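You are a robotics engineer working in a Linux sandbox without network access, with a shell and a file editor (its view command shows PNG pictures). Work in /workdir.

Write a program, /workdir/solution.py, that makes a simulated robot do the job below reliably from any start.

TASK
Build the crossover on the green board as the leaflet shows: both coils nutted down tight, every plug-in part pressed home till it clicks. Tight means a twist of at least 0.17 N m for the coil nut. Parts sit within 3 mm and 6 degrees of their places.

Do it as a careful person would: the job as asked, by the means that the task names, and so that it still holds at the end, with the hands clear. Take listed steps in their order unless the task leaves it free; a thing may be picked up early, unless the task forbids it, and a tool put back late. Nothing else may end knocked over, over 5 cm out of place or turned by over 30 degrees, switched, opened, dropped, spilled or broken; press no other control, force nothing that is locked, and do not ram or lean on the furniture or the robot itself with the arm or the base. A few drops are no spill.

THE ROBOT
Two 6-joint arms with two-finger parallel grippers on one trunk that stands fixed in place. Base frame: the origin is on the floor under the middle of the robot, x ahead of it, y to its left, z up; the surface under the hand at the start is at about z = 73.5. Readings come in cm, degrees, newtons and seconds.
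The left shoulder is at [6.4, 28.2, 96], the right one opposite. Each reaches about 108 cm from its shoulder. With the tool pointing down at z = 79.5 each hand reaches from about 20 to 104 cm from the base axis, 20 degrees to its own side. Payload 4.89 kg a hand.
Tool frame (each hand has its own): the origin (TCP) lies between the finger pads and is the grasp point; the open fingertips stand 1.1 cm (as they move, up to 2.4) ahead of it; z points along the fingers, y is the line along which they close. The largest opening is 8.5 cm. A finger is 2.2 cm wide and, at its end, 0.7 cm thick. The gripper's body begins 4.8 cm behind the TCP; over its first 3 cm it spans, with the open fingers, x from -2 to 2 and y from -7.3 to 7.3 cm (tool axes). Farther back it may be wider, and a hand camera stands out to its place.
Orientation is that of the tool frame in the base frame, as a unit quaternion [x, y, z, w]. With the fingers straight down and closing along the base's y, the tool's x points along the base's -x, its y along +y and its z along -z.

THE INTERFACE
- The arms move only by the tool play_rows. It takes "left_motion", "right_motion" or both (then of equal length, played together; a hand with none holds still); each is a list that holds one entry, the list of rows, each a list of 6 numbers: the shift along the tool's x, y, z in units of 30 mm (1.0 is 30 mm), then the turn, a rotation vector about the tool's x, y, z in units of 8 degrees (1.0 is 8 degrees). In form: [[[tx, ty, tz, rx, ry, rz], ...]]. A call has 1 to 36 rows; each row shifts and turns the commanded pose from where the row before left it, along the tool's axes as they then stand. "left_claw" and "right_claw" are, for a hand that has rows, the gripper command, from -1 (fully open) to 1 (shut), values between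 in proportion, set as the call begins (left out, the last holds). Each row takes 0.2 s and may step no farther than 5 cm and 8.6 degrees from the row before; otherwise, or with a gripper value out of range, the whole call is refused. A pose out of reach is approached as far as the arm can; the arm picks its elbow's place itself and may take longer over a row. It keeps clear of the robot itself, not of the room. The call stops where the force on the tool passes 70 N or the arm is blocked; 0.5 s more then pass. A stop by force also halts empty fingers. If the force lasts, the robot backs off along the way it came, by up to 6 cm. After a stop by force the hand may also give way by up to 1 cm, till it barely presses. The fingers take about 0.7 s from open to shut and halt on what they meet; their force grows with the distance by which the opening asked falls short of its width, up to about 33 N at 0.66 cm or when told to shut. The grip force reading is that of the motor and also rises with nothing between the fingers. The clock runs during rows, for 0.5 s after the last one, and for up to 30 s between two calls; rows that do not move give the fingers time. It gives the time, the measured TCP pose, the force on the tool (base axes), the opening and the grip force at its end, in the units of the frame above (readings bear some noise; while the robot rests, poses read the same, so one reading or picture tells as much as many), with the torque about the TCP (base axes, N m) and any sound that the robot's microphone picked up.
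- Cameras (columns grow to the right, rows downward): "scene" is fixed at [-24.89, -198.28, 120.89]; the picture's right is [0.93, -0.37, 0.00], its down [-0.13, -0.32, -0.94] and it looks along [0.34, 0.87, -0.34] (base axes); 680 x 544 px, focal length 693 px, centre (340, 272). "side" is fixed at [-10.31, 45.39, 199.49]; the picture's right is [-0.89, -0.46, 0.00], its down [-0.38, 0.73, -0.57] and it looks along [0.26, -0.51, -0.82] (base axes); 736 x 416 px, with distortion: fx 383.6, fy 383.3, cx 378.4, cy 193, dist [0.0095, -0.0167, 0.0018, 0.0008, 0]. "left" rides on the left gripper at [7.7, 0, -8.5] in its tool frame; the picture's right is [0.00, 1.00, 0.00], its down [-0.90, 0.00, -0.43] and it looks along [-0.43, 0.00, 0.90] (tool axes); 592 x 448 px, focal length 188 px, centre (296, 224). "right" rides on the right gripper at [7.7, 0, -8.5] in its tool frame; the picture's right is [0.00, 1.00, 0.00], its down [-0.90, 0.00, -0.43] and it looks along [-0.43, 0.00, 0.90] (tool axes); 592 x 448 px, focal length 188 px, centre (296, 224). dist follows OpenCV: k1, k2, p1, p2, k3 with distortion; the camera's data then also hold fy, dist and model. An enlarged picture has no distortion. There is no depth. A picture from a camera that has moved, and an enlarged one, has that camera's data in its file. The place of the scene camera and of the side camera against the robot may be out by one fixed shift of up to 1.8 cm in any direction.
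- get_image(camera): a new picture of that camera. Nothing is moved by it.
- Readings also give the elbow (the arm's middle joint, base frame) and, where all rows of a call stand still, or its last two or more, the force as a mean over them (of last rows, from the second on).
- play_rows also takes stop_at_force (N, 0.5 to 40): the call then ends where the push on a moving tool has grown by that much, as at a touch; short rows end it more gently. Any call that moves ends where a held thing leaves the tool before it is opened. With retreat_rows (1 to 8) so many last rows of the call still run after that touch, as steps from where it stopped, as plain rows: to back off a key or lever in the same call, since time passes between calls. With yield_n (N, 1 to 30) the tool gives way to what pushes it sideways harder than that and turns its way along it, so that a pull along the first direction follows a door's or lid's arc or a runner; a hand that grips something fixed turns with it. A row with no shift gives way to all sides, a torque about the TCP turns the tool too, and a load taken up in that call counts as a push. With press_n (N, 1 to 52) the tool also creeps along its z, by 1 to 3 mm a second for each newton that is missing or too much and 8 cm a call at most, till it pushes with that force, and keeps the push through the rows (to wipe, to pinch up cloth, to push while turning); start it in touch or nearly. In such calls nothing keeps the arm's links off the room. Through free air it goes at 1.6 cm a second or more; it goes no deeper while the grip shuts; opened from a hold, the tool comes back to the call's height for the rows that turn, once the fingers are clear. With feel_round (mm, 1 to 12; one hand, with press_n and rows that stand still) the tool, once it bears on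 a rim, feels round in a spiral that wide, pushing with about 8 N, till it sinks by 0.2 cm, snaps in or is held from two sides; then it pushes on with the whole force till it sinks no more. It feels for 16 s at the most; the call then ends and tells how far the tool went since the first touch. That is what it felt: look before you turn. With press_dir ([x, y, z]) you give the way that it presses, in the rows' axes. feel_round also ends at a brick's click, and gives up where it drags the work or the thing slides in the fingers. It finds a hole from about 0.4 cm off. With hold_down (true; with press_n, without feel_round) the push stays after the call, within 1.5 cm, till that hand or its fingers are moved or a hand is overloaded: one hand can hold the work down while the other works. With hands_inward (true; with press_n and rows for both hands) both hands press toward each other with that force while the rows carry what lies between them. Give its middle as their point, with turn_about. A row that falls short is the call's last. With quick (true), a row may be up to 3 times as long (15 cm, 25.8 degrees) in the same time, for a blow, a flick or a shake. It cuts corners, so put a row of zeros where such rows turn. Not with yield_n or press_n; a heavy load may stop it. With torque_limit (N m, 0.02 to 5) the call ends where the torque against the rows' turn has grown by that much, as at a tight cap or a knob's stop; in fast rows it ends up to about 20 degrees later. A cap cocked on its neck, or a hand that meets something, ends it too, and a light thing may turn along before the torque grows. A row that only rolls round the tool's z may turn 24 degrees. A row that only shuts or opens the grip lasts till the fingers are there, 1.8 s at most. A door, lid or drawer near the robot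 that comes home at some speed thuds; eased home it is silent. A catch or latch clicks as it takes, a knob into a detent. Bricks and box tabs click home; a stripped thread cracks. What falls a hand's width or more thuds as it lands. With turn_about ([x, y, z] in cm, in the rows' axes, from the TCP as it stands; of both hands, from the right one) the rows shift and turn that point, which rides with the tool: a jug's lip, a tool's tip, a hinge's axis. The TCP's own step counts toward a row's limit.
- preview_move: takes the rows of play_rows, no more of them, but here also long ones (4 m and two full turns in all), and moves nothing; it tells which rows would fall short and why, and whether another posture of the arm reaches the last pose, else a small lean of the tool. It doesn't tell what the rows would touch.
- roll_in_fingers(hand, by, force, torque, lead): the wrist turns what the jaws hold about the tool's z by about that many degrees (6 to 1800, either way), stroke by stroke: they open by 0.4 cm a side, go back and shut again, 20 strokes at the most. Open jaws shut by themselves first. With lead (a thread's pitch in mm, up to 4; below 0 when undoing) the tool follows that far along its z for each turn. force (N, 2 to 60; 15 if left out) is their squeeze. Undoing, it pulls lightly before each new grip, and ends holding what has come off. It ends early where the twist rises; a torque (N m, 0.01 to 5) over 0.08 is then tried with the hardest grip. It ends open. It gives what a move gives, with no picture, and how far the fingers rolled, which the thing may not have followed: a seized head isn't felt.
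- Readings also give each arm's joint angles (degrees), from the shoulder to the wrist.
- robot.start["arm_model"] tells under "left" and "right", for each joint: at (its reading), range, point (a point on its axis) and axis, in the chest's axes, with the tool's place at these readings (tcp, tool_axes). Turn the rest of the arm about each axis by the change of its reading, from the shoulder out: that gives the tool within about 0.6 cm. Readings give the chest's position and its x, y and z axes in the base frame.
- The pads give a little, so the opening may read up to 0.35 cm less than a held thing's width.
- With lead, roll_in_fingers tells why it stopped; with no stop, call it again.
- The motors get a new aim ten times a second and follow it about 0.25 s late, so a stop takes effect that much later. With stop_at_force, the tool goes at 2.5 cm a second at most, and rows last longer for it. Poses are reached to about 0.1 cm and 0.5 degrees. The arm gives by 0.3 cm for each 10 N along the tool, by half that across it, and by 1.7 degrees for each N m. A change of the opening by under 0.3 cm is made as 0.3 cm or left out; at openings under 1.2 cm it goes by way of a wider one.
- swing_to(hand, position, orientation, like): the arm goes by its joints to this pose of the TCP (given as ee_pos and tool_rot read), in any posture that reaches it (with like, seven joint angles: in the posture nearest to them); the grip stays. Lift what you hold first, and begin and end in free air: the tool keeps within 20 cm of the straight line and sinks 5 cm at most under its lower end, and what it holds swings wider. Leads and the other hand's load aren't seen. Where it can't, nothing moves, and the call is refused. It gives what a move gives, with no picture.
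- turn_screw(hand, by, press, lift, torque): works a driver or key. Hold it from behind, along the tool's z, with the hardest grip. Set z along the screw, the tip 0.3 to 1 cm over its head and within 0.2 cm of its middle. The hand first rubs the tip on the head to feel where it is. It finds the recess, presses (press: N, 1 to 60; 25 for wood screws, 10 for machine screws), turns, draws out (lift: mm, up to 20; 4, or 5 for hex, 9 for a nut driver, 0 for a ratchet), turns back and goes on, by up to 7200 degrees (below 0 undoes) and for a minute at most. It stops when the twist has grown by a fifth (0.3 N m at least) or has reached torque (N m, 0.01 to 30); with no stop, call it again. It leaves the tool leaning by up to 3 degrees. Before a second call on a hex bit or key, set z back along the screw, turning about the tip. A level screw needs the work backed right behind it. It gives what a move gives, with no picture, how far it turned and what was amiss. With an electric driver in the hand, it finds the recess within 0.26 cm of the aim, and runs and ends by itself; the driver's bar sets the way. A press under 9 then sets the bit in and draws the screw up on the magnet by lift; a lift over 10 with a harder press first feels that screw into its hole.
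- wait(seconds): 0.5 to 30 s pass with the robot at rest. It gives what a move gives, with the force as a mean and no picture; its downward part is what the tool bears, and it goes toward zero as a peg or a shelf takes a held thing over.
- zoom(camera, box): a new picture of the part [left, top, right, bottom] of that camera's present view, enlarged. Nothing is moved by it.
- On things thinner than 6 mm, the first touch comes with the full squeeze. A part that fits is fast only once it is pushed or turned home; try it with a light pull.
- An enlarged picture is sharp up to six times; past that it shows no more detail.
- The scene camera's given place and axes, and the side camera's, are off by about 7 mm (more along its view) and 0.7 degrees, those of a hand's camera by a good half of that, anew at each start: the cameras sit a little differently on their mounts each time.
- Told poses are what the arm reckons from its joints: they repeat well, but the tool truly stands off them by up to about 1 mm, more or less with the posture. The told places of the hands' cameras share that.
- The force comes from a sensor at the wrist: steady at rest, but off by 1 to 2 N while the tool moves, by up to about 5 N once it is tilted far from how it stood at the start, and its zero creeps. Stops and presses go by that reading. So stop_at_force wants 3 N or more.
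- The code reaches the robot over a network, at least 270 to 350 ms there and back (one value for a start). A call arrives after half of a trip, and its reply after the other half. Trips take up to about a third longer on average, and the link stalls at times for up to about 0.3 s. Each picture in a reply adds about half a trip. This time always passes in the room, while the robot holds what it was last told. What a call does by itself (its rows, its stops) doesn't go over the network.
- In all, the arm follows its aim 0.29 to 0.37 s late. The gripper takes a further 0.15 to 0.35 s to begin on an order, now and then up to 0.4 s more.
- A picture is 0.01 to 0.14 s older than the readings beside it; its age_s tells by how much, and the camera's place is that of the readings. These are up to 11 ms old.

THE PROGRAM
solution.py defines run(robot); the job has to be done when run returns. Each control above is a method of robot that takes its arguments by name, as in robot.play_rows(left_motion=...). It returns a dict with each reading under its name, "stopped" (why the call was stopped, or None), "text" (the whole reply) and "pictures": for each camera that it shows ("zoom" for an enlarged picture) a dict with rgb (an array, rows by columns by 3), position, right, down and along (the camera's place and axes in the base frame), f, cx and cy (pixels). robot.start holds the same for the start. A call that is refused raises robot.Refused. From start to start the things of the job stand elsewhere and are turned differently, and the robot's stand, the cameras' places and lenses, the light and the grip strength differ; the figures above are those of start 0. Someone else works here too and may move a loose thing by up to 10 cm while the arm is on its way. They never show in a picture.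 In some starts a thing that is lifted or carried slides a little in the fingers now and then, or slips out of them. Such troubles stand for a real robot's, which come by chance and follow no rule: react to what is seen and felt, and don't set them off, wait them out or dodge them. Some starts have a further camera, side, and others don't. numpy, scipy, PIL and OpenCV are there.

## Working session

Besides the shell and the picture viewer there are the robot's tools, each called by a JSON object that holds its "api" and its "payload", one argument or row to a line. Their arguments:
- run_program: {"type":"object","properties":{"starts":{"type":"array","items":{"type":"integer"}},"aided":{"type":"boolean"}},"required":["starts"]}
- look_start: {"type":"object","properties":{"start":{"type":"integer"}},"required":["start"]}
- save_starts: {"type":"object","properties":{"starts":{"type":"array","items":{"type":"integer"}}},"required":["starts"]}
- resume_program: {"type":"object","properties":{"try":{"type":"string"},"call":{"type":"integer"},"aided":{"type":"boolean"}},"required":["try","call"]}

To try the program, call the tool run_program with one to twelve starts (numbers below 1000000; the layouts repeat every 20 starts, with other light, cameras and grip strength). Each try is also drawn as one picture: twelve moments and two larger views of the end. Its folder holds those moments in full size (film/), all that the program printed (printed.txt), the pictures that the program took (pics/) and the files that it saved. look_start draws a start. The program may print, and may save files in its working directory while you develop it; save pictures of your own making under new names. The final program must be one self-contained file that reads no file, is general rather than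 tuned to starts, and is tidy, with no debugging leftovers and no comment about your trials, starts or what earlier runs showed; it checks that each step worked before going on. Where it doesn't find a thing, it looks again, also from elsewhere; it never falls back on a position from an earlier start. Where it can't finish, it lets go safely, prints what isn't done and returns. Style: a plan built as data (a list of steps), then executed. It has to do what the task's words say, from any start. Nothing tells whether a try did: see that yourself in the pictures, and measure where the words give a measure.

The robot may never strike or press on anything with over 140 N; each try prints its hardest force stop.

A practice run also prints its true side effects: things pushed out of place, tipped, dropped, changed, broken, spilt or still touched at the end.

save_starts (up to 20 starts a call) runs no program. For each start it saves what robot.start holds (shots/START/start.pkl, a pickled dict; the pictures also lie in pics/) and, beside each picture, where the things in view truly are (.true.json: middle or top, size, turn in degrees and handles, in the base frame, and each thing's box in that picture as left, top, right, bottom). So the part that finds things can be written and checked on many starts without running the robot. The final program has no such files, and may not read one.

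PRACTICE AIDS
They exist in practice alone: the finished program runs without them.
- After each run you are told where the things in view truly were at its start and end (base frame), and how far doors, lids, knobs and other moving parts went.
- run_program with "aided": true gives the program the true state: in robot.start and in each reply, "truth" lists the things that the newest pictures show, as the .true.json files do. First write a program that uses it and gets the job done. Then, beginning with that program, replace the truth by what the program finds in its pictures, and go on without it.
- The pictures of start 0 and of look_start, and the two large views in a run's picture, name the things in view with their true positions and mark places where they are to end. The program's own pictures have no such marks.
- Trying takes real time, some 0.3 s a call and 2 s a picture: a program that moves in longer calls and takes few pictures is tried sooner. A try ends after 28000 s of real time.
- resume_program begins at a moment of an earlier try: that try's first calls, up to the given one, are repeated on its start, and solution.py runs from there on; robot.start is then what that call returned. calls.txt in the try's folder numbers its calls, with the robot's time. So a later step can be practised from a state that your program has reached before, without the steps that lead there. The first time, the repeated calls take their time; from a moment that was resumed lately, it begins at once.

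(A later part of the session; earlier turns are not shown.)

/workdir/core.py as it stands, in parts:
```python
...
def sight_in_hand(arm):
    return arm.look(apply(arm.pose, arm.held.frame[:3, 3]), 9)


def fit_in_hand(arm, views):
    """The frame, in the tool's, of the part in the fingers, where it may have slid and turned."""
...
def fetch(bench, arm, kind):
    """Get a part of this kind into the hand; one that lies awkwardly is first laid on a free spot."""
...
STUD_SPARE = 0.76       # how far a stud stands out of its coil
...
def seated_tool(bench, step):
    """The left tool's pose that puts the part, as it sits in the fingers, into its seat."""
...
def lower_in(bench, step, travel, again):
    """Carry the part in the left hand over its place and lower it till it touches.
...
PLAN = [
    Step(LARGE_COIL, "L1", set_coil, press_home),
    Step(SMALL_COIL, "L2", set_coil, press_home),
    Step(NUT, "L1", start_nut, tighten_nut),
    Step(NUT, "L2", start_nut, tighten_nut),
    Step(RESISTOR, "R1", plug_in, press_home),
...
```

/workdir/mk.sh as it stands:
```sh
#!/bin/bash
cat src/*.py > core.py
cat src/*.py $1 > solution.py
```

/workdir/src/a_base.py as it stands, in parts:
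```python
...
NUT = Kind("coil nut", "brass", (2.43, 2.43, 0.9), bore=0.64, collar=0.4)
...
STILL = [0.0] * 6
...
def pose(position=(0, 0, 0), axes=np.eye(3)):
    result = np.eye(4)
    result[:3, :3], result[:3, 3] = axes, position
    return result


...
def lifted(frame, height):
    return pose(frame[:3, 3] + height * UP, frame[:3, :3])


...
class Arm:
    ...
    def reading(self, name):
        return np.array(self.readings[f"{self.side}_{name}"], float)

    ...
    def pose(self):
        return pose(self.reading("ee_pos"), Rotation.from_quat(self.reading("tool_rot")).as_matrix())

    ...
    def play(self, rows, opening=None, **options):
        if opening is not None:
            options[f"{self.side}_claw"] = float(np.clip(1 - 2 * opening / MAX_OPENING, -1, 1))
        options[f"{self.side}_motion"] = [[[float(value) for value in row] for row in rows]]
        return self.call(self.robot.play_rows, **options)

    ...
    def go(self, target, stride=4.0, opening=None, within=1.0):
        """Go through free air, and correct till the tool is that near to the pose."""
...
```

```bash
cd /workdir && cat src/f_bench.py src/g_hands.py
```

```text
# ---------------------------------------------------------------- what lies where

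SURVEYS = [[(-11, 40, 38), (-11, 16, 38), (-11, -10, 38), (-11, -35, 38)],      # eyes, from the board's middle
           [(-7, 50, 33), (-7, 28, 33), (-7, 4, 33), (-7, -20, 33), (-7, -41, 33)]]
CLOSE_EYES = [(-8, -10, 21), (-7, 0, 21), (-8, 10, 21)]                         # eyes, from the part


@dataclass(eq=False)
class Part:
    kind: Kind
    frame: np.ndarray


class Bench:
    """The two arms, and what is known of the table: the board, the holder and the parts."""

    def __init__(self, robot):
        readings = dict(robot.start)
        self.left, self.right = Arm(robot, "left", readings), Arm(robot, "right", readings)
        self.arms = (self.left, self.right)
        self.board = None
        self.slabs = []     # (frame of the top, size, width of the skirt)
        self.loose = []
        self.built = {}     # by step: the parts that stand at their places
        self.missed = {}    # by kind: where a part was last, before it left the fingers or was gone

    def other(self, arm):
        return self.right if arm is self.left else self.left

    def only(self, arm):
        """The arm, once the other one is out of its way."""
        self.other(arm).park()
        return arm

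    def arm_for(self, point):
        return self.only(self.left if point[1] > self.board[1, 3] + 3 else self.right)

    @property
    def parts(self):
        return self.loose + list(self.built.values())

    @property
    def table(self):
        return self.board[2, 3] - BOARD_SIZE[2]

    def ground(self, point):
        """The height of what lies under the point; None away from the kit's end of the table."""
        x, y, _ = point - self.board[:3, 3]
        if not (-23 < x < 17.5 and -49 < y < 57):
            return None
        for top, size, _ in self.slabs:
            if np.all(abs(apply(np.linalg.inv(top), point)[:2]) < np.array(size[:2]) / 2):
                return top[2, 3]
        return self.table

    def seat(self, place, level=0.0):
        """The frame at this level above a place of the board, with x along the part that goes there."""
        return self.board @ pose([*PLACES[place][1], level], turn("z", 90))

    def blocks(self, without=None):
        """Everything that stands on the table, as boxes."""
        blocks = [box for slab_ in self.slabs for box in slab_blocks(*slab_)]
        blocks += [block(self.seat(place), (0, 0, kind.size[2] / 2 + 0.4), (0.7, 0.7, kind.size[2] + 0.8))
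                   for place, (kind, _) in PLACES.items() if kind.bore]
        return blocks + [box for part in self.parts if part is not without
                         for box in part_blocks(part.kind, part.frame)]

    def find_board(self):
        """Find the board and the holder, and with the board's sockets gauge both hand cameras."""
        for eye in ([48, 8, 114], [40, -10, 118], [52, 22, 118]):
            view = self.only(self.left).look_from(np.array(eye, float), np.array([eye[0] + 10, 0, TABLE_Z]), 200)
            self.board = slab(view, "green", BOARD_SIZE)
            if self.board is not None:
                break
        else:
            raise Failed("the green board was not found")
        self.board = calibrate(self.left, self.board)
        calibrate(self.only(self.right), self.board)
        self.slabs = [(self.board, BOARD_SIZE, 0.6)]
        views = [self.survey_view(eye) for eye in SURVEYS[0][2:]]
        top = slab(views[-1], "wood", HOLDER.size)
        if top is not None:
            middle = lifted(top, self.table + HOLDER.size[2] / 2 - top[2, 3])
            middle = fit_edges(HOLDER, middle, views, [1, 1, 0.05, 0.005, 0.005, 0.05], (0.8, 0.4, 0.2, 0.12)).frame
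            self.slabs.append((lifted(middle, HOLDER.size[2] / 2), HOLDER.size, 0.0))

    def survey_view(self, eye):
        strip = self.board[:3, 3] + [(x, eye[1], -BOARD_SIZE[2]) for x in (-25, 19)]
        eye = self.board[:3, 3] + eye
        return self.arm_for(eye).look_from(eye, strip, 45)

    def is_known(self, kind, point):
        return (any(part.kind is kind and np.linalg.norm((part.frame[:3, 3] - point)[:2]) < 1.2 for part in self.parts)
                or any(np.linalg.norm(part.frame[:3, 3] - point) < 1.3 for part in self.built.values()))

    def examine(self, arm, kind, near):
        """Look closely for a part of this kind near the point, and note it if it is there."""
        ground = self.ground(near)
        if ground is None:
            return False
        point = np.array([*near[:2], ground + min(kind.size) / 2])
        views = [arm.look_from(point + eye, point, 13, pitch=-12) for eye in CLOSE_EYES]
        perched = any(np.linalg.norm(part.frame[:3, 3] - point) < 6 for part in self.built.values())
        for rise in (0.0, 1.4, 2.8) if perched else (0.0,):
            frame, mark = locate(kind, views, point, ground + rise)
            if mark > 0.55 and not self.is_known(kind, frame[:3, 3]):
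                self.loose.append(Part(kind, frame))
                return True
        return False

    def search(self, wanted, first=None):
        """Look the table over, and once more from elsewhere, till parts of these kinds are found."""
        wanted = list(wanted)
        rounds = [(eyes if all(kind.bore for kind in wanted) else eyes[::-1], least) for eyes, least in zip(SURVEYS, (0.42, 0.3))]
        if first is not None:
            x, y, _ = first - self.board[:3, 3]
            rounds.insert(0, ([(np.clip(x - 5, -14, -6), y, 33)], 0.42))
        for eye, least in [(eye, least) for eyes, least in rounds for eye in eyes]:
            view = self.survey_view(eye)

            def allowed(point):
                return abs(point[1] - view.eye[1]) < 17 and self.ground(point) is not None

            leads = [(kind, *locate(kind, [view], point, self.ground(point), 1.0))
                     for kind in dict.fromkeys(wanted) for point in blobs(kind, view, allowed)]
            for kind, frame, mark in sorted(leads, key=lambda lead: -lead[2]):
                if (mark > least and kind in wanted and not self.is_known(kind, frame[:3, 3])
                        and self.examine(self.arm_for(view.eye), kind, frame[:3, 3])):
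                    wanted.remove(kind)
            if not wanted:
                return

    def find(self, kind):
        """A loose part of this kind."""
        if kind in self.missed or not any(part.kind is kind for part in self.loose):
            self.search([kind], self.missed.pop(kind, None))
        parts = [part for part in self.loose if part.kind is kind]
        if not parts:
            raise Failed(f"no {kind.name} was found")
        return parts[-1]

    def free_spots(self, near):
        """Bare places on the table in front of the board, the roomy and near ones first."""
        spots = [self.board[:3, 3] + [x, y, -BOARD_SIZE[2]] for x in (-16, -14) for y in range(-38, 31, 2)]
        blocks = self.blocks()
        return sorted(spots, key=lambda spot: 0.02 * np.linalg.norm(spot - near) - min(room(spot[None] + UP * 0.4, blocks), 6.0))


# ---------------------------------------------------------------- handling a part

def squared(frame):
    """The frame of a part in the tool's, once the pads have centred it and turned a side their way."""
    axis = np.argmax(abs(frame[1, :3]))
    side = frame[:3, axis] * np.sign(frame[1, axis])
    axes = Rotation.from_rotvec(np.cross(side, [0, 1, 0])).as_matrix() @ frame[:3, :3]
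    return pose(frame[:3, 3] * [1, axis == 2, 1], axes)


def check_hold(arm, width):
    if not width - 0.4 < arm.opening < width + 0.2:
        raise Failed(f"the {arm.side} fingers stand at {arm.opening:.1f} cm, not at {width:.1f} cm")


def sight_in_hand(arm):
    return arm.look(apply(arm.pose, arm.held.frame[:3, 3]), 9)


def fit_in_hand(arm, views):
    """The frame, in the tool's, of the part in the fingers, where it may have slid and turned."""
    kind, tool = arm.held.kind, arm.pose
    closing = abs(arm.held.frame[1, :3])
    leeway = np.r_[0.3 - 0.27 * closing, 0.01 + 0.08 * closing]
    fingers = finger_blocks(tool, arm.opening)
    slides = [(x, 0.0, z) for x in (0.0, -0.35, 0.35) for z in (0.0, 0.4, 0.8, -0.4)]
    fits = [fit_edges(kind, tool @ pose(slide) @ arm.held.frame, views, leeway, screens=fingers) for slide in slides]
    best, _ = max(zip(fits, slides), key=lambda pair: pair[0].rim - 0.25 * np.linalg.norm(pair[1]))
    return np.linalg.inv(tool) @ best.frame, best.rim


def sits_as_before(arm, view):
    """Whether the hand's own camera shows the part where it is thought to be in the fingers."""
    frame, rim = fit_in_hand(arm, [view])
    shift = frame[:3, 3] - arm.held.frame[:3, 3]
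    aside = np.cross(shift, unit(frame[:3, 3] - CAMERA_PLACE))
    return rim > 0.6 and np.linalg.norm(aside) < 0.15 and np.linalg.norm(difference(arm.held.frame, frame)[3:]) < 0.09


def gauge(arm, views):
    frame, rim = fit_in_hand(arm, views)
    if rim < 0.45:
        raise Failed(f"the {arm.held.kind.name} was not made out in the fingers")
    arm.held.frame = frame


def pick(bench, arm, part, grasp):
    """Take a part off the table and lift it."""
    kind = part.kind
    bench.only(arm).travel(grasp.tool @ pose(-4.5 * UP), grasp.opening, within=0.3)
    view = arm.look(part.frame[:3, 3], 10)
    fit = fit_edges(kind, part.frame, [view], [0.15] * 3 + [0.02] * 3, screens=finger_blocks(arm.pose, arm.opening))
    bench.loose.remove(part)
    bench.missed[kind] = part.frame[:3, 3]
    shift = pose((fit.frame[:3, 3] - part.frame[:3, 3]) * [1, 1, 0])
    if fit.rim < 0.45 or np.linalg.norm(shift[:3, 3]) > 0.3:
        raise Failed(f"the {kind.name} is no longer where it was seen")
    target = shift @ grasp.tool
    arm.go(target @ pose(-2.8 * UP), within=0.12)
    if not arm.move(target, stride=0.5, guard=4) and np.linalg.norm(difference(arm.pose, target)[:3]) > 0.25:
        raise Failed(f"the fingers met something on their way to the {kind.name}")
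    arm.grip(0)
    check_hold(arm, grasp.width)
    arm.held = Part(kind, squared(np.linalg.inv(arm.pose) @ shift @ part.frame))
    del bench.missed[kind]
    arm.go(arm.pose @ pose(-2.5 * UP), stride=1.0)
    arm.rise()
    check_hold(arm, grasp.width)


def release(arm, margin=0.5):
    arm.held = None
    arm.grip(arm.opening + 2 * margin)


def draw_back(arm, way=4.0):
    arm.go(arm.pose @ pose(-way * UP), stride=1.5)


def put_down(bench, arm):
    """Lay the part in the fingers on a free spot of the table, as ready for taking as the hand can lean."""
    kind, held = arm.held.kind, arm.held.frame
    ways = [turn("z", yaw * arm.outward) @ turn("y", lean) @ DOWN
            for lean in sorted(range(-20, 56, 5), key=abs) for yaw in (90, 45, 0)]
    ways.sort(key=lambda axes: -round(readiness(kind, axes @ held[:3, :3]), 2))
    hand = hand_points(arm.opening, arm.opening + 1.2)
    points = np.concatenate([hand, corners(kind, held)])
    blocks = bench.blocks()
    for axes, spot in product(ways, bench.free_spots(arm.pose[:3, 3])[:12]):
        lowest = min((corners(kind, held) @ axes[2]).min(), (hand @ axes[2]).min() - 0.1)
        target = pose([*(spot - axes @ held[:3, 3])[:2], spot[2] - lowest], axes)
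        if arm.reaches(target, 2.0) and room(apply(target, points), blocks) > 1.0:
            break
    else:
        raise Failed(f"there is no free spot for the {kind.name}")
    bench.only(arm).travel(lifted(target, 1.5))
    arm.move(lifted(target, -0.1), stride=0.3, guard=4)
    bench.missed[kind] = apply(arm.pose, held[:3, 3])
    release(arm, 0.6)
    draw_back(arm)


def fetch(bench, arm, kind):
    """Get a part of this kind into the hand; one that lies awkwardly is first laid on a free spot."""
    for _ in range(5):
        part = bench.find(kind)
        blocks = bench.blocks(without=part)
        if readiness(kind, part.frame) > READY:
            ways = (rim_ways if kind.bore else end_ways)(kind, part.frame)
            grasp = best_grasp(arm, kind, part.frame, ways, blocks, bench.table)
            if grasp:
                return pick(bench, arm, part, grasp)
        for mover in (arm, bench.other(arm)):
            grasp = best_grasp(mover, kind, part.frame, moving_ways(kind, part.frame), blocks, bench.table)
            if grasp:
                pick(bench, mover, part, grasp)
                put_down(bench, mover)
                break
        else:
            raise Failed(f"there is no room to take hold of the {kind.name}")
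    raise Failed(f"the {kind.name} does not come to lie so that it can be taken")


def taking_pose(giver):
    """Where the other tool takes the part by its faces, and how deep its fingers then reach."""
    kind, part = giver.held.kind, giver.pose @ giver.held.frame
    width, height = kind.size[1:]
    free = height / 2 - np.linalg.inv(giver.held.frame)[2, 3] - FINGER_WIDTH / 2
    depth = min(height - 0.6, 1.5) if has_room_between(kind) else min(free - 0.2, 1.5)
    return pose(apply(part, (height / 2 - depth + fingertip(width)) * UP), tool_axes(part[:3, 1], -part[:3, 2])), depth


def hand_over(bench):
    """The left hand takes the plug-in part by its faces from the right one, which holds its ends."""
    giver, taker = bench.right, bench.left
    kind = giver.held.kind
    spot = np.array([bench.board[0, 3] - 10, bench.board[1, 3] - 8, bench.table + 11])
    tools = [pose(spot, turn("x", -45) @ turn("z", way)) @ np.linalg.inv(giver.held.frame) for way in (0, 180)]
    bench.only(giver).travel(max(tools, key=lambda tool: tool[1, 2]), within=0.3)
    taker.travel(taking_pose(giver)[0] @ pose(-5.0 * UP), kind.size[1] + 3.0, within=0.3)
    gauge(giver, [sight_in_hand(giver), taker.look(apply(giver.pose, giver.held.frame[:3, 3]), 10)])
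    target, depth = taking_pose(giver)
    if depth < 0.6:
        raise Failed(f"too little of the {kind.name} stands out of the right fingers")
    taker.go(target @ pose(-(depth + 0.8) * UP), opening=kind.size[1] + 1.2, within=0.1)
    if not taker.move(target, stride=0.4, guard=4) and np.linalg.norm(difference(taker.pose, target)[:3]) > 0.3:
        raise Failed(f"the left fingers met something on their way to the {kind.name}")
    taker.grip(0)
    check_hold(taker, kind.size[1])
    taker.held = Part(kind, squared(np.linalg.inv(taker.pose) @ giver.pose @ giver.held.frame))
    release(giver)
    draw_back(giver, 9.0)
    check_hold(taker, kind.size[1])


def recover(bench):
    """After a failed try: note a part that has left the fingers, and draw the hands back."""
    for arm in bench.arms:
        if arm.held:
            arm.grip(0)
            if arm.opening < 0.6:
                bench.missed[arm.held.kind] = arm.pose[:3, 3]
                arm.held = None
        elif arm.reading("grasp_force") > 5:
            arm.grip(min(arm.opening + 1.0, MAX_OPENING))
    for arm in sorted(bench.arms, key=lambda arm: arm.held is not None):
        if arm.height < TRAVEL_Z + 5:
            arm.move(arm.within_reach(arm.pose @ pose(-4.0 * UP)), stride=1.0)
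```

```bash
cd /workdir && cat src/h_steps.py; cat spy.py; cat e6.py; cat brief.sh; cat mkres.py
```

```text
# ---------------------------------------------------------------- the steps

NUT_TORQUE, LEAST_NUT_TORQUE = 0.25, 0.2   # N m; the job asks for 0.17
THREAD_PITCH = 1.0      # mm
STUD_SPARE = 0.76       # how far a stud stands out of its coil
COIL_FORCE = 8          # N
PLUG_FORCES = (24, 32)  # N
TRIES = 8


@dataclass(frozen=True)
class Step:
    """One part and its place.  put brings it there and tells whether it is fast; else fasten makes it so."""
    kind: Kind
    place: str
    put: Callable
    fasten: Callable

    def seat(self, bench):
        """The part's frame when it is home."""
        under = PLACES[self.place][0].size[2] if self.kind is NUT else 0.0
        return bench.seat(self.place, under + self.kind.collar + self.kind.size[2] / 2)

    def tool(self, bench, opening, depth):
        """The left tool's pose with the fingertips that far below the top of the part when it is home."""
        seat = self.seat(bench)
        yaw = 0.0 if self.kind.bore else heading(seat[:3, 0]) % 180 - 180
        return pose(seat[:3, 3] + (self.kind.size[2] / 2 - depth + fingertip(opening)) * UP, attitude(yaw))


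def seated_tool(bench, step):
    """The left tool's pose that puts the part, as it sits in the fingers, into its seat."""
    held, seat, axes = bench.left.held.frame, step.seat(bench), step.tool(bench, 0, 0)[:3, :3]
    if step.kind.bore:
        bore = axes @ held[:3, 2]
        axes = Rotation.from_rotvec(np.cross(bore * np.sign(bore[2]), UP)).as_matrix() @ axes
        return pose(seat[:3, 3] - axes @ held[:3, 3], axes)
    tools = [seat @ pose(axes=turn("z", way)) @ np.linalg.inv(held) for way in (0, 180)]
    return max(tools, key=lambda tool: tool[:3, 0] @ axes[:, 0])


def lower_in(bench, step, travel, again):
    """Carry the part in the left hand over its place and lower it till it touches.

    It has that far to travel from where it first meets its stud or sockets.
    Returns the height of the tool with the part home.
    """
    arm = bench.only(bench.left)
    arm.travel(lifted(seated_tool(bench, step), travel + 1.5), within=0.3)
    view = sight_in_hand(arm)
    if again or not sits_as_before(arm, view):
        part = apply(arm.pose, arm.held.frame[:3, 3])
        gauge(arm, [view, bench.right.look_from(part + [-17, -20, 18], part, 12, yaw=50, pitch=-25)])
        bench.right.park()
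    target = seated_tool(bench, step)
    arm.go(lifted(target, travel + 0.4), stride=0.5, within=0.08)
    arm.move(lifted(target, -0.2), stride=0.25 if travel > 2 else 0.15, guard=4.5)
    return target[2, 3]


def seen_proud(bench, step):
    """How far the part stands above its seat, as the left camera sees it; None if it is not made out."""
    arm, kind, seat = bench.only(bench.left), step.kind, step.seat(bench)
    if np.linalg.norm(arm.pose[:3, 3] - seat[:3, 3]) > 8:
        arm.travel(step.tool(bench, 4.0, -4.0), kind.size[1] + 1.2)
    views = [arm.look(seat[:3, 3], 9)]
    leeway, fingers = [0.06, 0.06, 0.4, 0.02, 0.03, 0.01], finger_blocks(arm.pose, arm.opening)
    fits = [fit_edges(kind, lifted(seat, rise), views, leeway, screens=fingers, pins=bool(kind.bore))
            for rise in (0.0, 0.45, 0.9)]
    best = max(fits, key=lambda fit: fit.rim)
    there = best.rim > 0.5 and colour_share(kind, best.frame, views) > 0.4
    return best.frame[2, 3] - seat[2, 3] if there else None


def felt_proud(bench, step, force=None):
    """The same as the shut left fingers feel it, after pressing on the part with the force, if one is given."""
    arm = bench.only(bench.left)
    beside_stud = 1.3 if step.kind in (LARGE_COIL, SMALL_COIL) else 0.0
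    top = step.tool(bench, 0, 0) @ pose([0, beside_stud, 0])
    arm.travel(lifted(top, PIN_LENGTH + 1.5), opening=0, within=0.1)
    touched = not arm.move(lifted(top, -0.5), stride=0.2, guard=4)
    if touched and force:
        arm.play([STILL] * 8, press_n=force)
    proud = arm.height - top[2, 3]
    arm.go(lifted(top, 3.0), stride=1.5)
    if not touched:
        bench.missed[step.kind] = bench.built.pop(step).frame[:3, 3]
        raise Failed("it is not at its place")
    return proud


def leave(bench, step):
    """Open the left fingers a little on a part that stands at its place."""
    bench.built[step] = Part(step.kind, step.seat(bench))
    bench.missed.pop(step.kind, None)
    release(bench.left)


def set_coil(bench, step):
    arm = bench.left
    again = arm.held is not None
    if not again:
        fetch(bench, arm, step.kind)
    home = lower_in(bench, step, step.kind.size[2] + STUD_SPARE, again)
    if arm.height > home + 0.5:
        arm.play([STILL] * 8, press_n=COIL_FORCE, feel_round=4)
    if arm.height > home + 0.5:
        raise Failed("it did not go onto its stud")
    leave(bench, step)
    draw_back(arm)
    return True


def start_nut(bench, step):
    arm = bench.left
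    again = arm.held is not None
    if not again:
        fetch(bench, arm, NUT)
    home = lower_in(bench, step, STUD_SPARE, again)
    if arm.height > home + STUD_SPARE + 0.3:
        raise Failed("it did not go onto its stud")
    leave(bench, step)
    return False


def nip_up(arm):
    """Shut on the nut and turn it a little at a time; returns the twist that it bore twice running."""
    zero = arm.reading("torque")[2]
    arm.grip(0)
    last = borne = 0.0
    for _ in range(14):
        arm.play([[0, 0, 0, 0, 0, 0.5], STILL, STILL])
        twist = arm.reading("torque")[2] - zero
        last, borne = twist, max(borne, min(twist, last))
        if borne > NUT_TORQUE:
            break
    return borne


def tighten_nut(bench, step):
    """Run the nut down its stud, two turns at a time, then tighten it on the coil."""
    arm, stiff, proud = bench.left, False, np.inf
    opening = NUT.size[0] + 1.0
    for _ in range(9):
        before, proud = proud, seen_proud(bench, step)
        if proud is None:
            proud = felt_proud(bench, step)
        if abs(arm.opening - opening) > 0.5:
            arm.grip(opening)
        arm.go(step.tool(bench, NUT.size[0], 0.95 - np.clip(proud, 0.1, 0.7)), stride=1.0, opening=opening, within=0.08)
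        if proud < 0.3 and (stiff or proud > before - 0.05):
            tight = nip_up(arm) > LEAST_NUT_TORQUE
            arm.grip(opening)
            if tight:
                return draw_back(arm)
            stiff, proud = False, np.inf
        else:
            way = -1 if stiff else 1    # a nut that binds early is backed off to find its thread
            reply = arm.call(arm.robot.roll_in_fingers, hand=arm.side, by=-360 if stiff else 720, force=20,
                             torque=LEAST_NUT_TORQUE, lead=way * THREAD_PITCH)
            stiff = not stiff and "twist" in (reply["stopped"] or "")
            if arm.opening < opening - 0.5:
                arm.grip(opening)
    raise Failed("it does not come tight")


def clicks(reply):
    return any(sound in reply["text"] for sound in ("snap", "click"))


def plug_in(bench, step):
    arm = bench.left
    again = arm.held is not None
    if not again:
        if not bench.right.held:
            fetch(bench, bench.right, step.kind)
        hand_over(bench)
    home = lower_in(bench, step, PIN_LENGTH, again)
    clicked = clicks(arm.readings)
    if arm.height > home + 0.7:
        clicked = clicks(arm.play([STILL] * 8, press_n=PLUG_FORCES[0], feel_round=4))
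        if not clicked and arm.height > home + 0.6:
            raise Failed("its pins did not find their sockets")
    clicked = clicked or any(clicks(arm.play([STILL] * 8, press_n=force)) for force in PLUG_FORCES)
    leave(bench, step)
    draw_back(arm)
    return clicked


def press_home(bench, step):
    if felt_proud(bench, step, PLUG_FORCES[-1] if step.kind.pitch else None) > 0.3:
        raise Failed("it does not go home")


PLAN = [
    Step(LARGE_COIL, "L1", set_coil, press_home),
    Step(SMALL_COIL, "L2", set_coil, press_home),
    Step(NUT, "L1", start_nut, tighten_nut),
    Step(NUT, "L2", start_nut, tighten_nut),
    Step(RESISTOR, "R1", plug_in, press_home),
    Step(RESISTOR, "R2", plug_in, press_home),
    Step(SMALL_CAPACITOR, "C3", plug_in, press_home),
    Step(MEDIUM_CAPACITOR, "C2", plug_in, press_home),
    Step(LARGE_CAPACITOR, "C1", plug_in, press_home),
    Step(LINK, "J1", plug_in, press_home),
    Step(LINK, "J2", plug_in, press_home),
]


def survey(bench):
    """Find afresh all the parts that are not on the board yet."""
    bench.loose.clear()
    bench.missed.clear()
    bench.search([step.kind for step in reversed(PLAN) if step not in bench.built])


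def try_step(bench, step, attempt):
    if attempt % 3 == 2:
        lay_down_all(bench)
    if attempt == 5:
        survey(bench)
    if step not in bench.built and step.put(bench, step):
        proud = seen_proud(bench, step)
        if proud is not None and proud < 0.3:
            return
    step.fasten(bench, step)


def carry_out(bench, step):
    for attempt in range(TRIES):
        try:
            return try_step(bench, step, attempt)
        except Failed as trouble:
            print(f"The {step.kind.name} for {step.place}: {trouble}.")
            recover(bench)
    raise Failed(f"{TRIES} tries at one step failed")


def lay_down_all(bench):
    for arm in bench.arms:
        if arm.held:
            put_down(bench, arm)


def run(robot):
    bench = Bench(robot)
    steps = list(PLAN)
    try:
        bench.find_board()
        survey(bench)
        while steps:
            carry_out(bench, steps[0])
            steps.pop(0)
    except Failed as trouble:
        print(f"Giving up: {trouble}.")
    for action in (lambda: lay_down_all(bench), bench.right.park, bench.left.park):
        try:
            action()
        except Failed as trouble:
            print(f"While clearing the hands: {trouble}.")
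    print("Not done: " + ", ".join(f"{step.kind.name} on {step.place}" for step in steps) if steps else "All done.")


# ======== development logging (not part of the final program)
import pickle as _pk, time as _tm, traceback as _tb
np.set_printoptions(precision=2, suppress=True, linewidth=200)
_NAMES={'large copper coil':LARGE_COIL,'small copper coil':SMALL_COIL,'coil nut':NUT,'power resistor':RESISTOR,'large capacitor':LARGE_CAPACITOR,'medium capacitor':MEDIUM_CAPACITOR,'small capacitor':SMALL_CAPACITOR,'link plug':LINK}
_S={'truth':[], 'n':0, 'log':[], 'pic':0,'t0':_tm.time()}
class _Spy:
    def __init__(s,r): s._r=r; s.start=r.start; s.Refused=r.Refused
    def __getattr__(s,n):
        f=getattr(s._r,n)
        def g(**k):
            r=f(**k); _S['n']+=1; _S['t']=r.get('time_s',_S.get('t'))
            if n=='zoom':
                _S['pic']+=1
                _S['truth']=r.get('truth') or []
            else:
                extra=[l for l in r['text'].split('\n') if not l.startswith(('left_','right_','chest','time','left joints','right joints'))]
                if extra or 'press_n' in k:
                    h='left' if 'left_motion' in k or k.get('hand')=='left' else 'right'
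                    print(f"   #{_S['n']} {n} {h}",{a:b for a,b in k.items() if 'motion' not in a and a!='hand'},r[h+'_ee_pos'],'F',r[h+'_wrist_force'],'w',r[h+'_gripper_width'],[e[:70] if e.startswith('stopped in') else e for e in extra])
            return r
        return g
def _err(kind,frame):
    ts=[t for t in _S['truth'] if _NAMES.get(t['name']) is kind]
    if not ts: return 'no truth'
    c=frame[:3,3]-frame[:3,2]*(PIN_LENGTH if kind.pitch else kind.collar)/2
    t=min(ts,key=lambda t:np.linalg.norm(c-t['centre']))
    return f"err {c-t['centre']} yaw {((heading(frame[:,0])-t['yaw']+90)%180-90) if kind.pitch else 0:.0f} tilt {np.degrees(np.arccos(np.clip(frame[2,2],-1,1))):.0f}/{t['tilt']}"
def _pack(v): return dict(_v=1,rgb=v.rgb.astype(np.uint8),camera=v.camera,focal=v.focal,centre=v.centre)
def _wrap(name,before=None,after=None,cls=None):
    f=getattr(cls,name) if cls else globals()[name]
    def g(*a,**k):
        if before: before(*a,**k)
        try: r=f(*a,**k)
        except Failed as e:
            print(f"  #{_S['n']} {name} FAILED: {e}"); raise
        if after: after(r,*a,**k)
        return r
    g.__name__=name
    if cls: setattr(cls,name,g)
    else: globals()[name]=g
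    return g
def _loc(r,kind,views,near,ground,*a,**k):
    if len(views)>1:
        print(f"  #{_S['n']} locate {kind.name} {r[0][:3,3]} mark {r[1]:.2f}",_err(kind,r[0]))
        if r[1]<.7: _S['log'].append(('locate',kind.name,[_pack(v) for v in views],near,ground,r,_S['truth']))
_wrap('locate',after=_loc)
_wrap('adjust',after=lambda r,s,f:print('  cal',[len(x[1]) for x in s],r[0][:3],np.degrees(r[0][3:]),r[1][:3,3],round(heading(r[1][:,0]),2),round(r[2],2)))
def _g1(r,arm,views):
    print(f"  #{_S['n']} in hand {arm.side} views {len(views)} rim {r[1]:.2f} at {r[0][:3,3]} before",_err(arm.held.kind,arm.pose@arm.held.frame),'| fit',_err(arm.held.kind,arm.pose@r[0]))
    _S['log'].append(('hand',arm.side,arm.held.kind.name,[_pack(v) for v in views],arm.pose,arm.held.frame.copy(),arm.opening,_S['truth'],_S['n'],r))
_wrap('fit_in_hand',after=_g1)
_wrap('pick',before=lambda b,arm,part,g,**k:print(f"  #{_S['n']} pick {arm.side} {part.kind.name} {part.frame[:3,3]} w {g.width} open {g.opening:.1f} yaw/lean",*[np.round(x) for x in yaw_and_lean(g.tool[:3,:3])]))
_wrap('put_down',before=lambda b,arm:print(f"  #{_S['n']} put_down {arm.side}"))
_wrap('hand_over',before=lambda b:print(f"  #{_S['n']} hand_over"))
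_wrap('play',after=lambda r,a,rows,*x,**k:rows[0][5]==.5 and _S.setdefault('tw',[]).append((round(100*r['left_torque'][2]),r['left_grasp_force'])),cls=Arm)
def _nip(r,a):
    tw=_S.pop('tw'); print(f"  #{_S['n']} nip_up {r:.2f} yaw {yaw_and_lean(a.pose[:3,:3])[0]:.0f} grip {tw[0][1]}:",*[t for t,g in tw])
_wrap('nip_up',after=_nip)
_wrap('lower_in',after=lambda r,*a:print(f"  #{_S['n']} lower_in left {a[0].left.height-r:.2f}"))
def _sp(r,b,step):
    print(f"  #{_S['n']} proud {r if r is None else round(r,2)}",_err(step.kind,step.seat(b)))
    _S['log'].append(('proud',step.kind.name,_S['lastview'],step.seat(b),b.left.pose,b.left.opening,r,_S['truth']))
_wrap('seen_proud',after=_sp)
_wrap('felt_proud',after=lambda r,*a:print(f"  #{_S['n']} felt {r:.2f}"))
_wrap('look',after=lambda r,*a,**k:_S.update(lastview=_pack(r)),cls=Arm)
_wrap('search',before=lambda b,w,*a:print(f"  #{_S['n']} search",[k.name for k in w]),cls=Bench)
def _step(b,step,attempt):
    print(f"#{_S['n']} STEP {step.kind.name} {step.place} try {attempt} t={_S['t']} cpu={_tm.process_time():.0f} real={_tm.time()-_S['t0']:.0f}")
    _S.setdefault('states',{})[_S['n']]=dict(start=_S.get('start'),board=b.board,slabs=b.slabs,loose=[(p.kind.name,p.frame) for p in b.loose],built=[(p.kind.name,p.frame) for p in b.built.values()],ug=[a.usual_grey for a in b.arms],me=[a.mount_error for a in (b.left,b.right)],ts=[a.told_shift for a in (b.left,b.right)])
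_wrap('try_step',before=_step)
_run=run
def run(robot):
    if {'left','right'}<=set(robot.start.get('pictures',{})):
        _S['start']={k:v for k,v in robot.start.items() if k not in('truth','text')}
        _S['start']['pictures']={s:{k:(v if k!='rgb' else np.zeros(np.shape(v),np.uint8)) for k,v in robot.start['pictures'][s].items()} for s in('left','right')}
    try: _run(_Spy(robot))
    except Exception: _tb.print_exc(file=__import__('sys').stdout)
    finally:
        print('calls',_S['n'],'pics',_S['pic'],'real',round(_tm.time()-_S['t0']),_tm.strftime('%X',_tm.gmtime(_S['t0'])),_tm.strftime('%X'))
        _pk.dump(dict(log=_S['log'],states=_S.get('states')),open('log.pkl','wb'))

def _run(robot):
    b=Bench(robot); b.find_board()
    b.search([NUT,NUT,SMALL_COIL,LARGE_COIL])
    li=lower_in; cnt={}
    a=np.radians(b.board[0,3]*37+b.board[1,3]*11)
    def li2(bench,step,*x):
        true=bench.board
        if step not in cnt:
            cnt[step]=1; d=(0.25 if step.kind is not NUT else (0.15 if step.place=='L1' else .25))*np.array([np.cos(a+len(cnt)*1.6),np.sin(a+len(cnt)*1.6),0]); print('OFFSET',d)
            bench.board=pose(d)@true
        try: return li(bench,step,*x)
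        finally: bench.board=true
    globals()['lower_in']=li2
    for s in PLAN[:4]:
        try: carry_out(b,s)
        except Failed as e: print('GAVE UP',e)
    b.left.park()
#!/bin/bash
# brief.sh RUNPREFIX : anomalies only
for d in runs/$1*; do echo "== $d"; python - $d <<'P'
import sys,re
L=open(sys.argv[1]+'/printed.txt').read().split('\n')
marks=[];left=[];nip=[];proud=[];rims=[];cur=''
for l in L:
    l=re.sub(r' +',' ',l).replace('capacitor','cap')
    if 'STEP' in l:
        cur=' '.join(l.split()[2:-5])
        if ' try 0' not in l: print(l[:70])
    if m:=re.search(r'locate .* mark ([\d.]+)',l):
        marks.append(m[1])
    if m:=re.search(r'lower_in left (\S+)',l): left.append(m[1])
    if m:=re.search(r'nip_up (\S+) yaw (\S+)',l): nip.append(m[1]+'@'+m[2])
    if m:=re.search(r'in hand (\w)\w+ views (\d) rim (\S+)',l): rims.append(m[1]+m[2]+':'+m[3][1:])
    if m:=re.search(r'proud (\S+)',l):
        if 'nut' not in cur or m[1]=='None': proud.append(m[1])
    if re.search(r'FAILED|put_down|felt|thud|pop|crack|out of reach|left the|Giving|Not done|All done|Traceback|While|slip|slid|^calls',l) and 'try_step FAILED' not in l: print('  ',cur,'|',l[:210])
print(' marks',*marks);print(' left',*left,'| nip',*nip);print(' rims',*rims);print(' proud',*proud)
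P
done
"""python mkres.py RUN CALL BODY.py -> x.py : resume shim; BODY defines resumed(bench)"""
import pickle,sys,base64,zlib,numpy as np
run,call,body=sys.argv[1],int(sys.argv[2]),sys.argv[3]
n=int(run.split('start')[1])
S=pickle.load(open(f'runs/{run}/log.pkl','rb'))['states']
key=max(k for k in S if k<=call); st=S[key]
import os
if 'start' in st: start=st['start']
else:
    start=pickle.load(open(f'shots/{n}/start.pkl','rb'))
    start={k:v for k,v in start.items() if k not in('truth','text')}
    start['pictures']={s:{k:(v if k!='rgb' else np.zeros(np.shape(v),np.uint8)) for k,v in start['pictures'][s].items()} for s in('left','right')}
blob=base64.b64encode(zlib.compress(pickle.dumps((start,st)))).decode()
open('x.py','w').write(open('spy.py').read()+f'''
import base64 as _b, zlib as _z
_START,_ST=_pk.loads(_z.decompress(_b.b64decode("{blob}")))
_BY={{k.name:k for k in _NAMES.values()}}
def _bench(robot):
    robot.start=_START
    b=Bench(robot); _S['n']={call}
    b.left.readings.update(robot.wait(seconds=0.5))
    b.board=_ST['board']; b.slabs=_ST['slabs']
    b.loose=[Part(_BY[k],f) for k,f in _ST['loose']]; b.built={{s:Part(_BY[k],f) for s,(k,f) in zip(PLAN,_ST['built'])}}
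    for a,m in zip(b.arms,_ST['me']): a.mount_error=m
    for a,m in zip(b.arms,_ST.get('ug',[None,None])): a.usual_grey=m
    return b
def _run(robot): resumed(_bench(robot))
'''+open(body).read())
print('state of call',key,'built',[k for k,_ in st['built']])
```

```bash
cd /workdir && ls runs | tail -20; for d in runs/021*; do echo $d; grep -E "STEP|OFFSET|lower_in" $d/printed.txt | cut -c1-80 | head -14 | tr '\n' ';'; echo; done; echo; grep -h -A12 "STEP coil nut" runs/01[789]*/printed.txt runs/020*/printed.txt | grep -o "lower_in left.*" | awk '{print $3}' | sort | tr '\n' ' '
```

```text
013_start3
014_start3
015_start3
016_start18
017_start6
018_start21
018_start28
018_start31
019_start42
019_start44
019_start45
019_start47
019_start49
019_start50
020_start1
020_start14
020_start5
021_start20
021_start29
021_start37
runs/021_start20
#69 STEP large coil L1 try 0 t=134.9 cpu=24 real=186;OFFSET [ 0.2  -0.16  0.  ];  #82 lower_in left 3.62;#86 STEP small coil L2 try 0 t=169.3 cpu=25 real=232;OFFSET [0.15 0.2  0.  ];  #100 lower_in left 2.76;#104 STEP coil nut L1 try 0 t=203.2 cpu=25 real=281;OFFSET [-0.12  0.09  0.  ];  #118 lower_in left 0.55;#146 STEP coil nut L2 try 0 t=427.1 cpu=26 real=658;OFFSET [-0.14 -0.21  0.  ];  #160 lower_in left 0.80;#180 STEP coil nut L2 try 1 t=518.1 cpu=27 real=758;#196 STEP coil nut L2 try 2 t=552.2 cpu=29 real=803;
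runs/021_start29
#69 STEP large coil L1 try 0 t=134.5 cpu=25 real=189;OFFSET [-0.18  0.17  0.  ];  #82 lower_in left 3.58;#86 STEP small coil L2 try 0 t=167.9 cpu=26 real=239;OFFSET [-0.17 -0.19  0.  ];  #100 lower_in left 2.78;#104 STEP coil nut L1 try 0 t=202.1 cpu=26 real=295;OFFSET [ 0.11 -0.1   0.  ];  #114 lower_in FAILED: the left arm was stopped: stopped in row 5 (left hand): ;#116 STEP coil nut L1 try 1 t=224.6 cpu=26 real=330;  #183 lower_in left 0.55;#209 STEP coil nut L2 try 0 t=542.9 cpu=42 real=807;#255 STEP coil nut L2 try 1 t=621.1 cpu=51 real=906;#313 STEP coil nut L2 try 2 t=716.5 cpu=63 real=1041;
runs/021_start37
#69 STEP large coil L1 try 0 t=132.8 cpu=25 real=186;OFFSET [0.   0.25 0.  ];  #82 lower_in left 3.58;#86 STEP small coil L2 try 0 t=164.3 cpu=25 real=234;OFFSET [-0.25 -0.    0.  ];  #100 lower_in left 2.81;#104 STEP coil nut L1 try 0 t=197.7 cpu=25 real=286;OFFSET [ 0.01 -0.15  0.  ];  #118 lower_in left 0.62;#145 STEP coil nut L2 try 0 t=415.6 cpu=26 real=645;OFFSET [0.25 0.02 0.  ];  #159 lower_in left 0.81;#168 STEP coil nut L2 try 1 t=454.2 cpu=27 real=700;#184 STEP coil nut L2 try 2 t=488.4 cpu=29 real=739;

0.52 0.52 0.52 0.54 0.56 0.58 0.58 0.58 0.59 0.59 0.59 0.60 0.62 0.62 0.63 0.63 0.63 0.63 0.66 0.72 
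```

```bash
cd /workdir && cat > e7.py <<'E'
def resumed(b):
    arm=b.left; step=PLAN[2]
    fetch(b,arm,NUT)
    true=b.board
    for d in [(0,0),(0.15,0),(0,0.25),(-0.25,0),(0.2,-0.25),(0,0.45),(0,0)]:
        b.board=pose([*d,0])@true
        home=lower_in(b,step,STUD_SPARE,False)
        b.board=true
        t=seated_tool(b,step)
        print('OFF',d,'at',(arm.pose[:3,3]-t[:3,3]),'F',arm.reading('wrist_force'))
        t0=arm.readings['time_s']
        r=arm.play([STILL]*8,press_n=8,feel_round=4)
        print('  after',(arm.pose[:3,3]-t[:3,3]),'dt',round(r['time_s']-t0,1))
        v=sight_in_hand(arm); fit_in_hand(arm,[v])
        arm.go(lifted(arm.pose,2.5),stride=0.5)
E
python mkres.py 021_start20 104 e7.py && ./mk.sh x.py
```

```text
state of call 104 built ['large coil', 'small coil']
```

{"api": "resume_program", "payload": {
  "try": "021_start20",
  "call": 104,
  "aided": true
}}

```text
start 20: the program ran to its end; ended at 308 s after 50 calls; force stops 0; side effects: none; picture: runs/022_start20/film.png
truly, at the start (base frame, cm): large copper coil middle [47.0, 44.0, 74.9], turned 177.0 degrees; small copper coil middle [67.0, 31.5, 74.5], turned -60.0 degrees; large capacitor middle [71.8, -8.6, 74.9], turned -42.0 degrees; medium capacitor middle [45.6, -20.1, 74.4], turned 107.0 degrees; small capacitor middle [47.2, -11.0, 74.2], turned -33.0 degrees; power resistor middle [67.5, -34.3, 74.1], turned -40.0 degrees; power resistor middle [47.9, 0.9, 74.1], turned -1.0 degrees; link plug middle [60.7, -35.1, 74.1], turned 71.0 degrees; link plug middle [47.9, -25.7, 74.1], turned 0.0 degrees; coil nut middle [44.6, 9.5, 74.1], turned -161.0 degrees; coil nut middle [55.2, 25.8, 74.1], turned -25.0 degrees; leaflet middle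 [86.6, -16.5, 86.8], turned -91.0 degrees; diffuser chart middle [91.1, 28.0, 86.8], turned 90.0 degrees; control knob middle [62.5, 58.5, 74.3], turned -90.0 degrees; control knob middle [68.5, 58.5, 74.3], turned -90.0 degrees; bass port middle [55.0, 61.0, 75.7], turned -90.0 degrees
truly, at the end (base frame, cm): large copper coil middle [65.7, 16.4, 76.5], turned 178.0 degrees; small copper coil middle [65.8, -3.0, 76.1], turned -59.0 degrees; large capacitor middle [71.8, -8.6, 74.9], turned -42.0 degrees; medium capacitor middle [45.6, -20.1, 74.4], turned 107.0 degrees; small capacitor middle [47.2, -11.0, 74.2], turned -33.0 degrees; power resistor middle [67.5, -34.3, 74.1], turned -40.0 degrees; power resistor middle [47.9, 0.9, 74.1], turned -1.0 degrees; link plug middle [60.7, -35.1, 74.1], turned 71.0 degrees; link plug middle [47.9, -25.7, 74.1], turned 0.0 degrees; coil nut middle [65.7, 16.3, 79.1], turned -157.0 degrees; coil nut middle [55.2, 25.8, 74.1], turned -25.0 degrees; diffuser chart middle [91.1, 28.0, 86.8], turned 90.0 degrees; leaflet middle [86.6, -16.5, 86.8], turned -91.0 degrees; control knob middle [68.5, 58.5, 74.3], turned -90.0 degrees; control knob middle [62.5, 58.5, 74.3], turned -90.0 degrees

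  #137 in hand left views 2 rim 0.68 at [ 0.25 -0.    1.79] before err [ 0.09 -0.02  0.13] yaw 0 tilt 0/0 | fit err [-0.19 -0.02  0.2 ] yaw 0 tilt 4/0
   #142 play_rows left {'stop_at_force': 4.5} [65.89, 16.51, 81.55] F [0.0, -0.2, 0.7] w 2.32 ['stopped in row 3 (left hand): the force on the tool changed by as much']
  #142 lower_in left 1.11
OFF (0, 0.25) at [0.02 0.21 1.11] F [ 0.  -0.2  0.7]
   #143 play_rows left {'press_n': 8, 'feel_round': 4} [65.67, 16.3, 81.28] F [-0.3, 0.9, 1.2] w 2.32 ['the left tool went since the first touch: [-0.22, -0.2, -0.25]', 'stopped in row 8 (left hand): it sank and bears again, or is held from']
  after [-0.2  -0.    0.84] dt 10.2
  #144 in hand left views 1 rim 0.84 at [0.15 0.   1.94] before err [-0.19 -0.01  0.18] yaw 0 tilt 0/0 | fit err [-0.08 -0.01  0.04] yaw 0 tilt 1/0
  #149 in hand left views 1 rim 0.88 at [0.13 0.01 1.94] before err [-0.19 -0.03  0.06] yaw 0 tilt 0/0 | fit err [-0.06 -0.02 -0.08] yaw 0 tilt 1/0
   #151 play_rows left {'stop_at_force': 4.5} [65.66, 16.32, 81.3] F [0.4, 0.3, 0.9] w 2.32 ['stopped in row 5 (left hand): the force on the tool changed by as much']
  #151 lower_in left 0.86
OFF (-0.25, 0) at [-0.21  0.02  0.86] F [0.4 0.3 0.9]
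   #152 play_rows left {'press_n': 8, 'feel_round': 4} [65.64, 16.32, 81.27] F [0.6, 0.0, 1.0] w 2.32 ['the left tool went since the first touch: [-0.02, 0.0, -0.03]', 'stopped in row 8 (left hand): it sank and bears again, or is held from']
  after [-0.23  0.02  0.83] dt 6.5
  #153 in hand left views 1 rim 0.82 at [ 0.12 -0.02  1.95] before err [-0.19  0.02  0.17] yaw 0 tilt 1/0 | fit err [-0.05  0.    0.01] yaw 0 tilt 0/0
   #154 play_rows left {} [65.56, 16.31, 83.81] F [0.0, 0.0, -0.3] w 0.0 ['stopped in row 6 (left hand): the held thing left the tool; the comman']
Traceback (most recent call last):
  File "solution.py", line 1546, in run
    try: _run(_Spy(robot))
         ~~~~^^^^^^^^^^^^^
  File "solution.py", line 1564, in _run
    def _run(robot): resumed(_bench(robot))
                     ~~~~~~~^^^^^^^^^^^^^^^
  File "solution.py", line 1579, in resumed
    arm.go(lifted(arm.pose,2.5),stride=0.5)
    ~~~~~~^^^^^^^^^^^^^^^^^^^^^^^^^^^^^^^^^
  File "solution.py", line 275, in go
    raise Failed(f"the {self.side} arm was stopped: {self.readings['stopped']}")
<run_path>.Failed: the left arm was stopped: stopped in row 6 (left hand): the held thing left the tool; the commanded pose is now the measured one
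calls 154 pics 10 real 360 14:47:55 14:53:55
```

```bash
cd /workdir && cat runs/022_start20/printed.txt | cut -c1-260 | head -40; cat runs/022_start20/calls.txt | sed -n '118,122p' | cut -c1-300
```

```text
  #105 pick left coil nut [44.61  9.53 74.24] w 2.43 open 3.6 yaw/lean 0.0 [-0. -1.  0.]
  #117 in hand left views 1 rim 0.84 at [-0.05 -0.02  2.01] before err [-0.03  0.04  0.05] yaw 0 tilt 0/0 | fit err [-0.    0.02 -0.11] yaw 0 tilt 0/0
   #119 play_rows left {'stop_at_force': 4.5} [65.64, 16.32, 81.32] F [0.1, 0.4, 0.7] w 2.32 ['stopped in row 4 (left hand): the force on the tool changed by as much']
  #119 lower_in left 0.83
OFF (0, 0) at [-0.07  0.02  0.83] F [0.1 0.4 0.7]
   #120 play_rows left {'press_n': 8, 'feel_round': 4} [65.62, 16.32, 81.29] F [0.9, 0.4, 1.1] w 2.32 ['the left tool went since the first touch: [-0.02, 0.0, -0.02]', 'stopped in row 8 (left hand): it sank and bears again, or is held from']
  after [-0.09  0.02  0.8 ] dt 6.0
  #121 in hand left views 1 rim 0.80 at [-0.   -0.02  1.97] before err [-0.05  0.02  0.14] yaw 0 tilt 1/0 | fit err [-0.07  0.    0.02] yaw 0 tilt 0/0
  #126 in hand left views 1 rim 0.87 at [0.   0.01 1.98] before err [-0.07 -0.02  0.11] yaw 0 tilt 0/1 | fit err [-0.1  -0.   -0.02] yaw 0 tilt 1/1
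   #128 play_rows left {'stop_at_force': 4.5} [65.88, 16.35, 81.48] F [-0.3, -0.1, 0.9] w 2.32 ['stopped in row 4 (left hand): the force on the tool changed by as much']
  #128 lower_in left 0.99
OFF (0.15, 0) at [0.17 0.05 0.99] F [-0.3 -0.1  0.9]
   #129 play_rows left {'press_n': 8, 'feel_round': 4} [65.8, 16.31, 81.28] F [0.0, 0.1, 0.7] w 2.32 ['the left tool went since the first touch: [-0.07, -0.02, -0.19]', 'stopped in row 8 (left hand): it sank and bears again, or is held from']
  after [0.09 0.01 0.79] dt 7.6
  #130 in hand left views 1 rim 0.84 at [ 0.13 -0.01  1.95] before err [0.09 0.01 0.13] yaw 0 tilt 1/0 | fit err [-0.06 -0.    0.03] yaw 0 tilt 0/0
  #135 in hand left views 1 rim 0.85 at [ 0.09 -0.02  2.  ] before err [ 0.06 -0.    0.05] yaw 0 tilt 0/0 | fit err [-0.05 -0.02 -0.1 ] yaw 0 tilt 0/0
  #137 in hand left views 2 rim 0.68 at [ 0.25 -0.    1.79] before err [ 0.09 -0.02  0.13] yaw 0 tilt 0/0 | fit err [-0.19 -0.02  0.2 ] yaw 0 tilt 4/0
   #142 play_rows left {'stop_at_force': 4.5} [65.89, 16.51, 81.55] F [0.0, -0.2, 0.7] w 2.32 ['stopped in row 3 (left hand): the force on the tool changed by as much']
  #142 lower_in left 1.11
OFF (0, 0.25) at [0.02 0.21 1.11] F [ 0.  -0.2  0.7]
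   #143 play_rows left {'press_n': 8, 'feel_round': 4} [65.67, 16.3, 81.28] F [-0.3, 0.9, 1.2] w 2.32 ['the left tool went since the first touch: [-0.22, -0.2, -0.25]', 'stopped in row 8 (left hand): it sank and bears again, or is held from']
  after [-0.2  -0.    0.84] dt 10.2
  #144 in hand left views 1 rim 0.84 at [0.15 0.   1.94] before err [-0.19 -0.01  0.18] yaw 0 tilt 0/0 | fit err [-0.08 -0.01  0.04] yaw 0 tilt 1/0
  #149 in hand left views 1 rim 0.88 at [0.13 0.01 1.94] before err [-0.19 -0.03  0.06] yaw 0 tilt 0/0 | fit err [-0.06 -0.02 -0.08] yaw 0 tilt 1/0
   #151 play_rows left {'stop_at_force': 4.5} [65.66, 16.32, 81.3] F [0.4, 0.3, 0.9] w 2.32 ['stopped in row 5 (left hand): the force on the tool changed by as much']
  #151 lower_in left 0.86
OFF (-0.25, 0) at [-0.21  0.02  0.86] F [0.4 0.3 0.9]
   #152 play_rows left {'press_n': 8, 'feel_round': 4} [65.64, 16.32, 81.27] F [0.6, 0.0, 1.0] w 2.32 ['the left tool went since the first touch: [-0.02, 0.0, -0.03]', 'stopped in row 8 (left hand): it sank and bears again, or is held from']
  after [-0.23  0.02  0.83] dt 6.5
  #153 in hand left views 1 rim 0.82 at [ 0.12 -0.02  1.95] before err [-0.19  0.02  0.17] yaw 0 tilt 1/0 | fit err [-0.05  0.    0.01] yaw 0 tilt 0/0
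   #154 play_rows left {} [65.56, 16.31, 83.81] F [0.0, 0.0, -0.3] w 0.0 ['stopped in row 6 (left hand): the held thing left the tool; the comman']
Traceback (most recent call last):
  File "solution.py", line 1546, in run
    try: _run(_Spy(robot))
         ~~~~^^^^^^^^^^^^^
  File "solution.py", line 1564, in _run
    def _run(robot): resumed(_bench(robot))
                     ~~~~~~~^^^^^^^^^^^^^^^
  File "solution.py", line 1579, in resumed
    arm.go(lifted(arm.pose,2.5),stride=0.5)
118 227.0 s play_rows
119 228.8 s play_rows
120 234.8 s play_rows
121 235.2 s zoom
122 237.8 s play_rows
```

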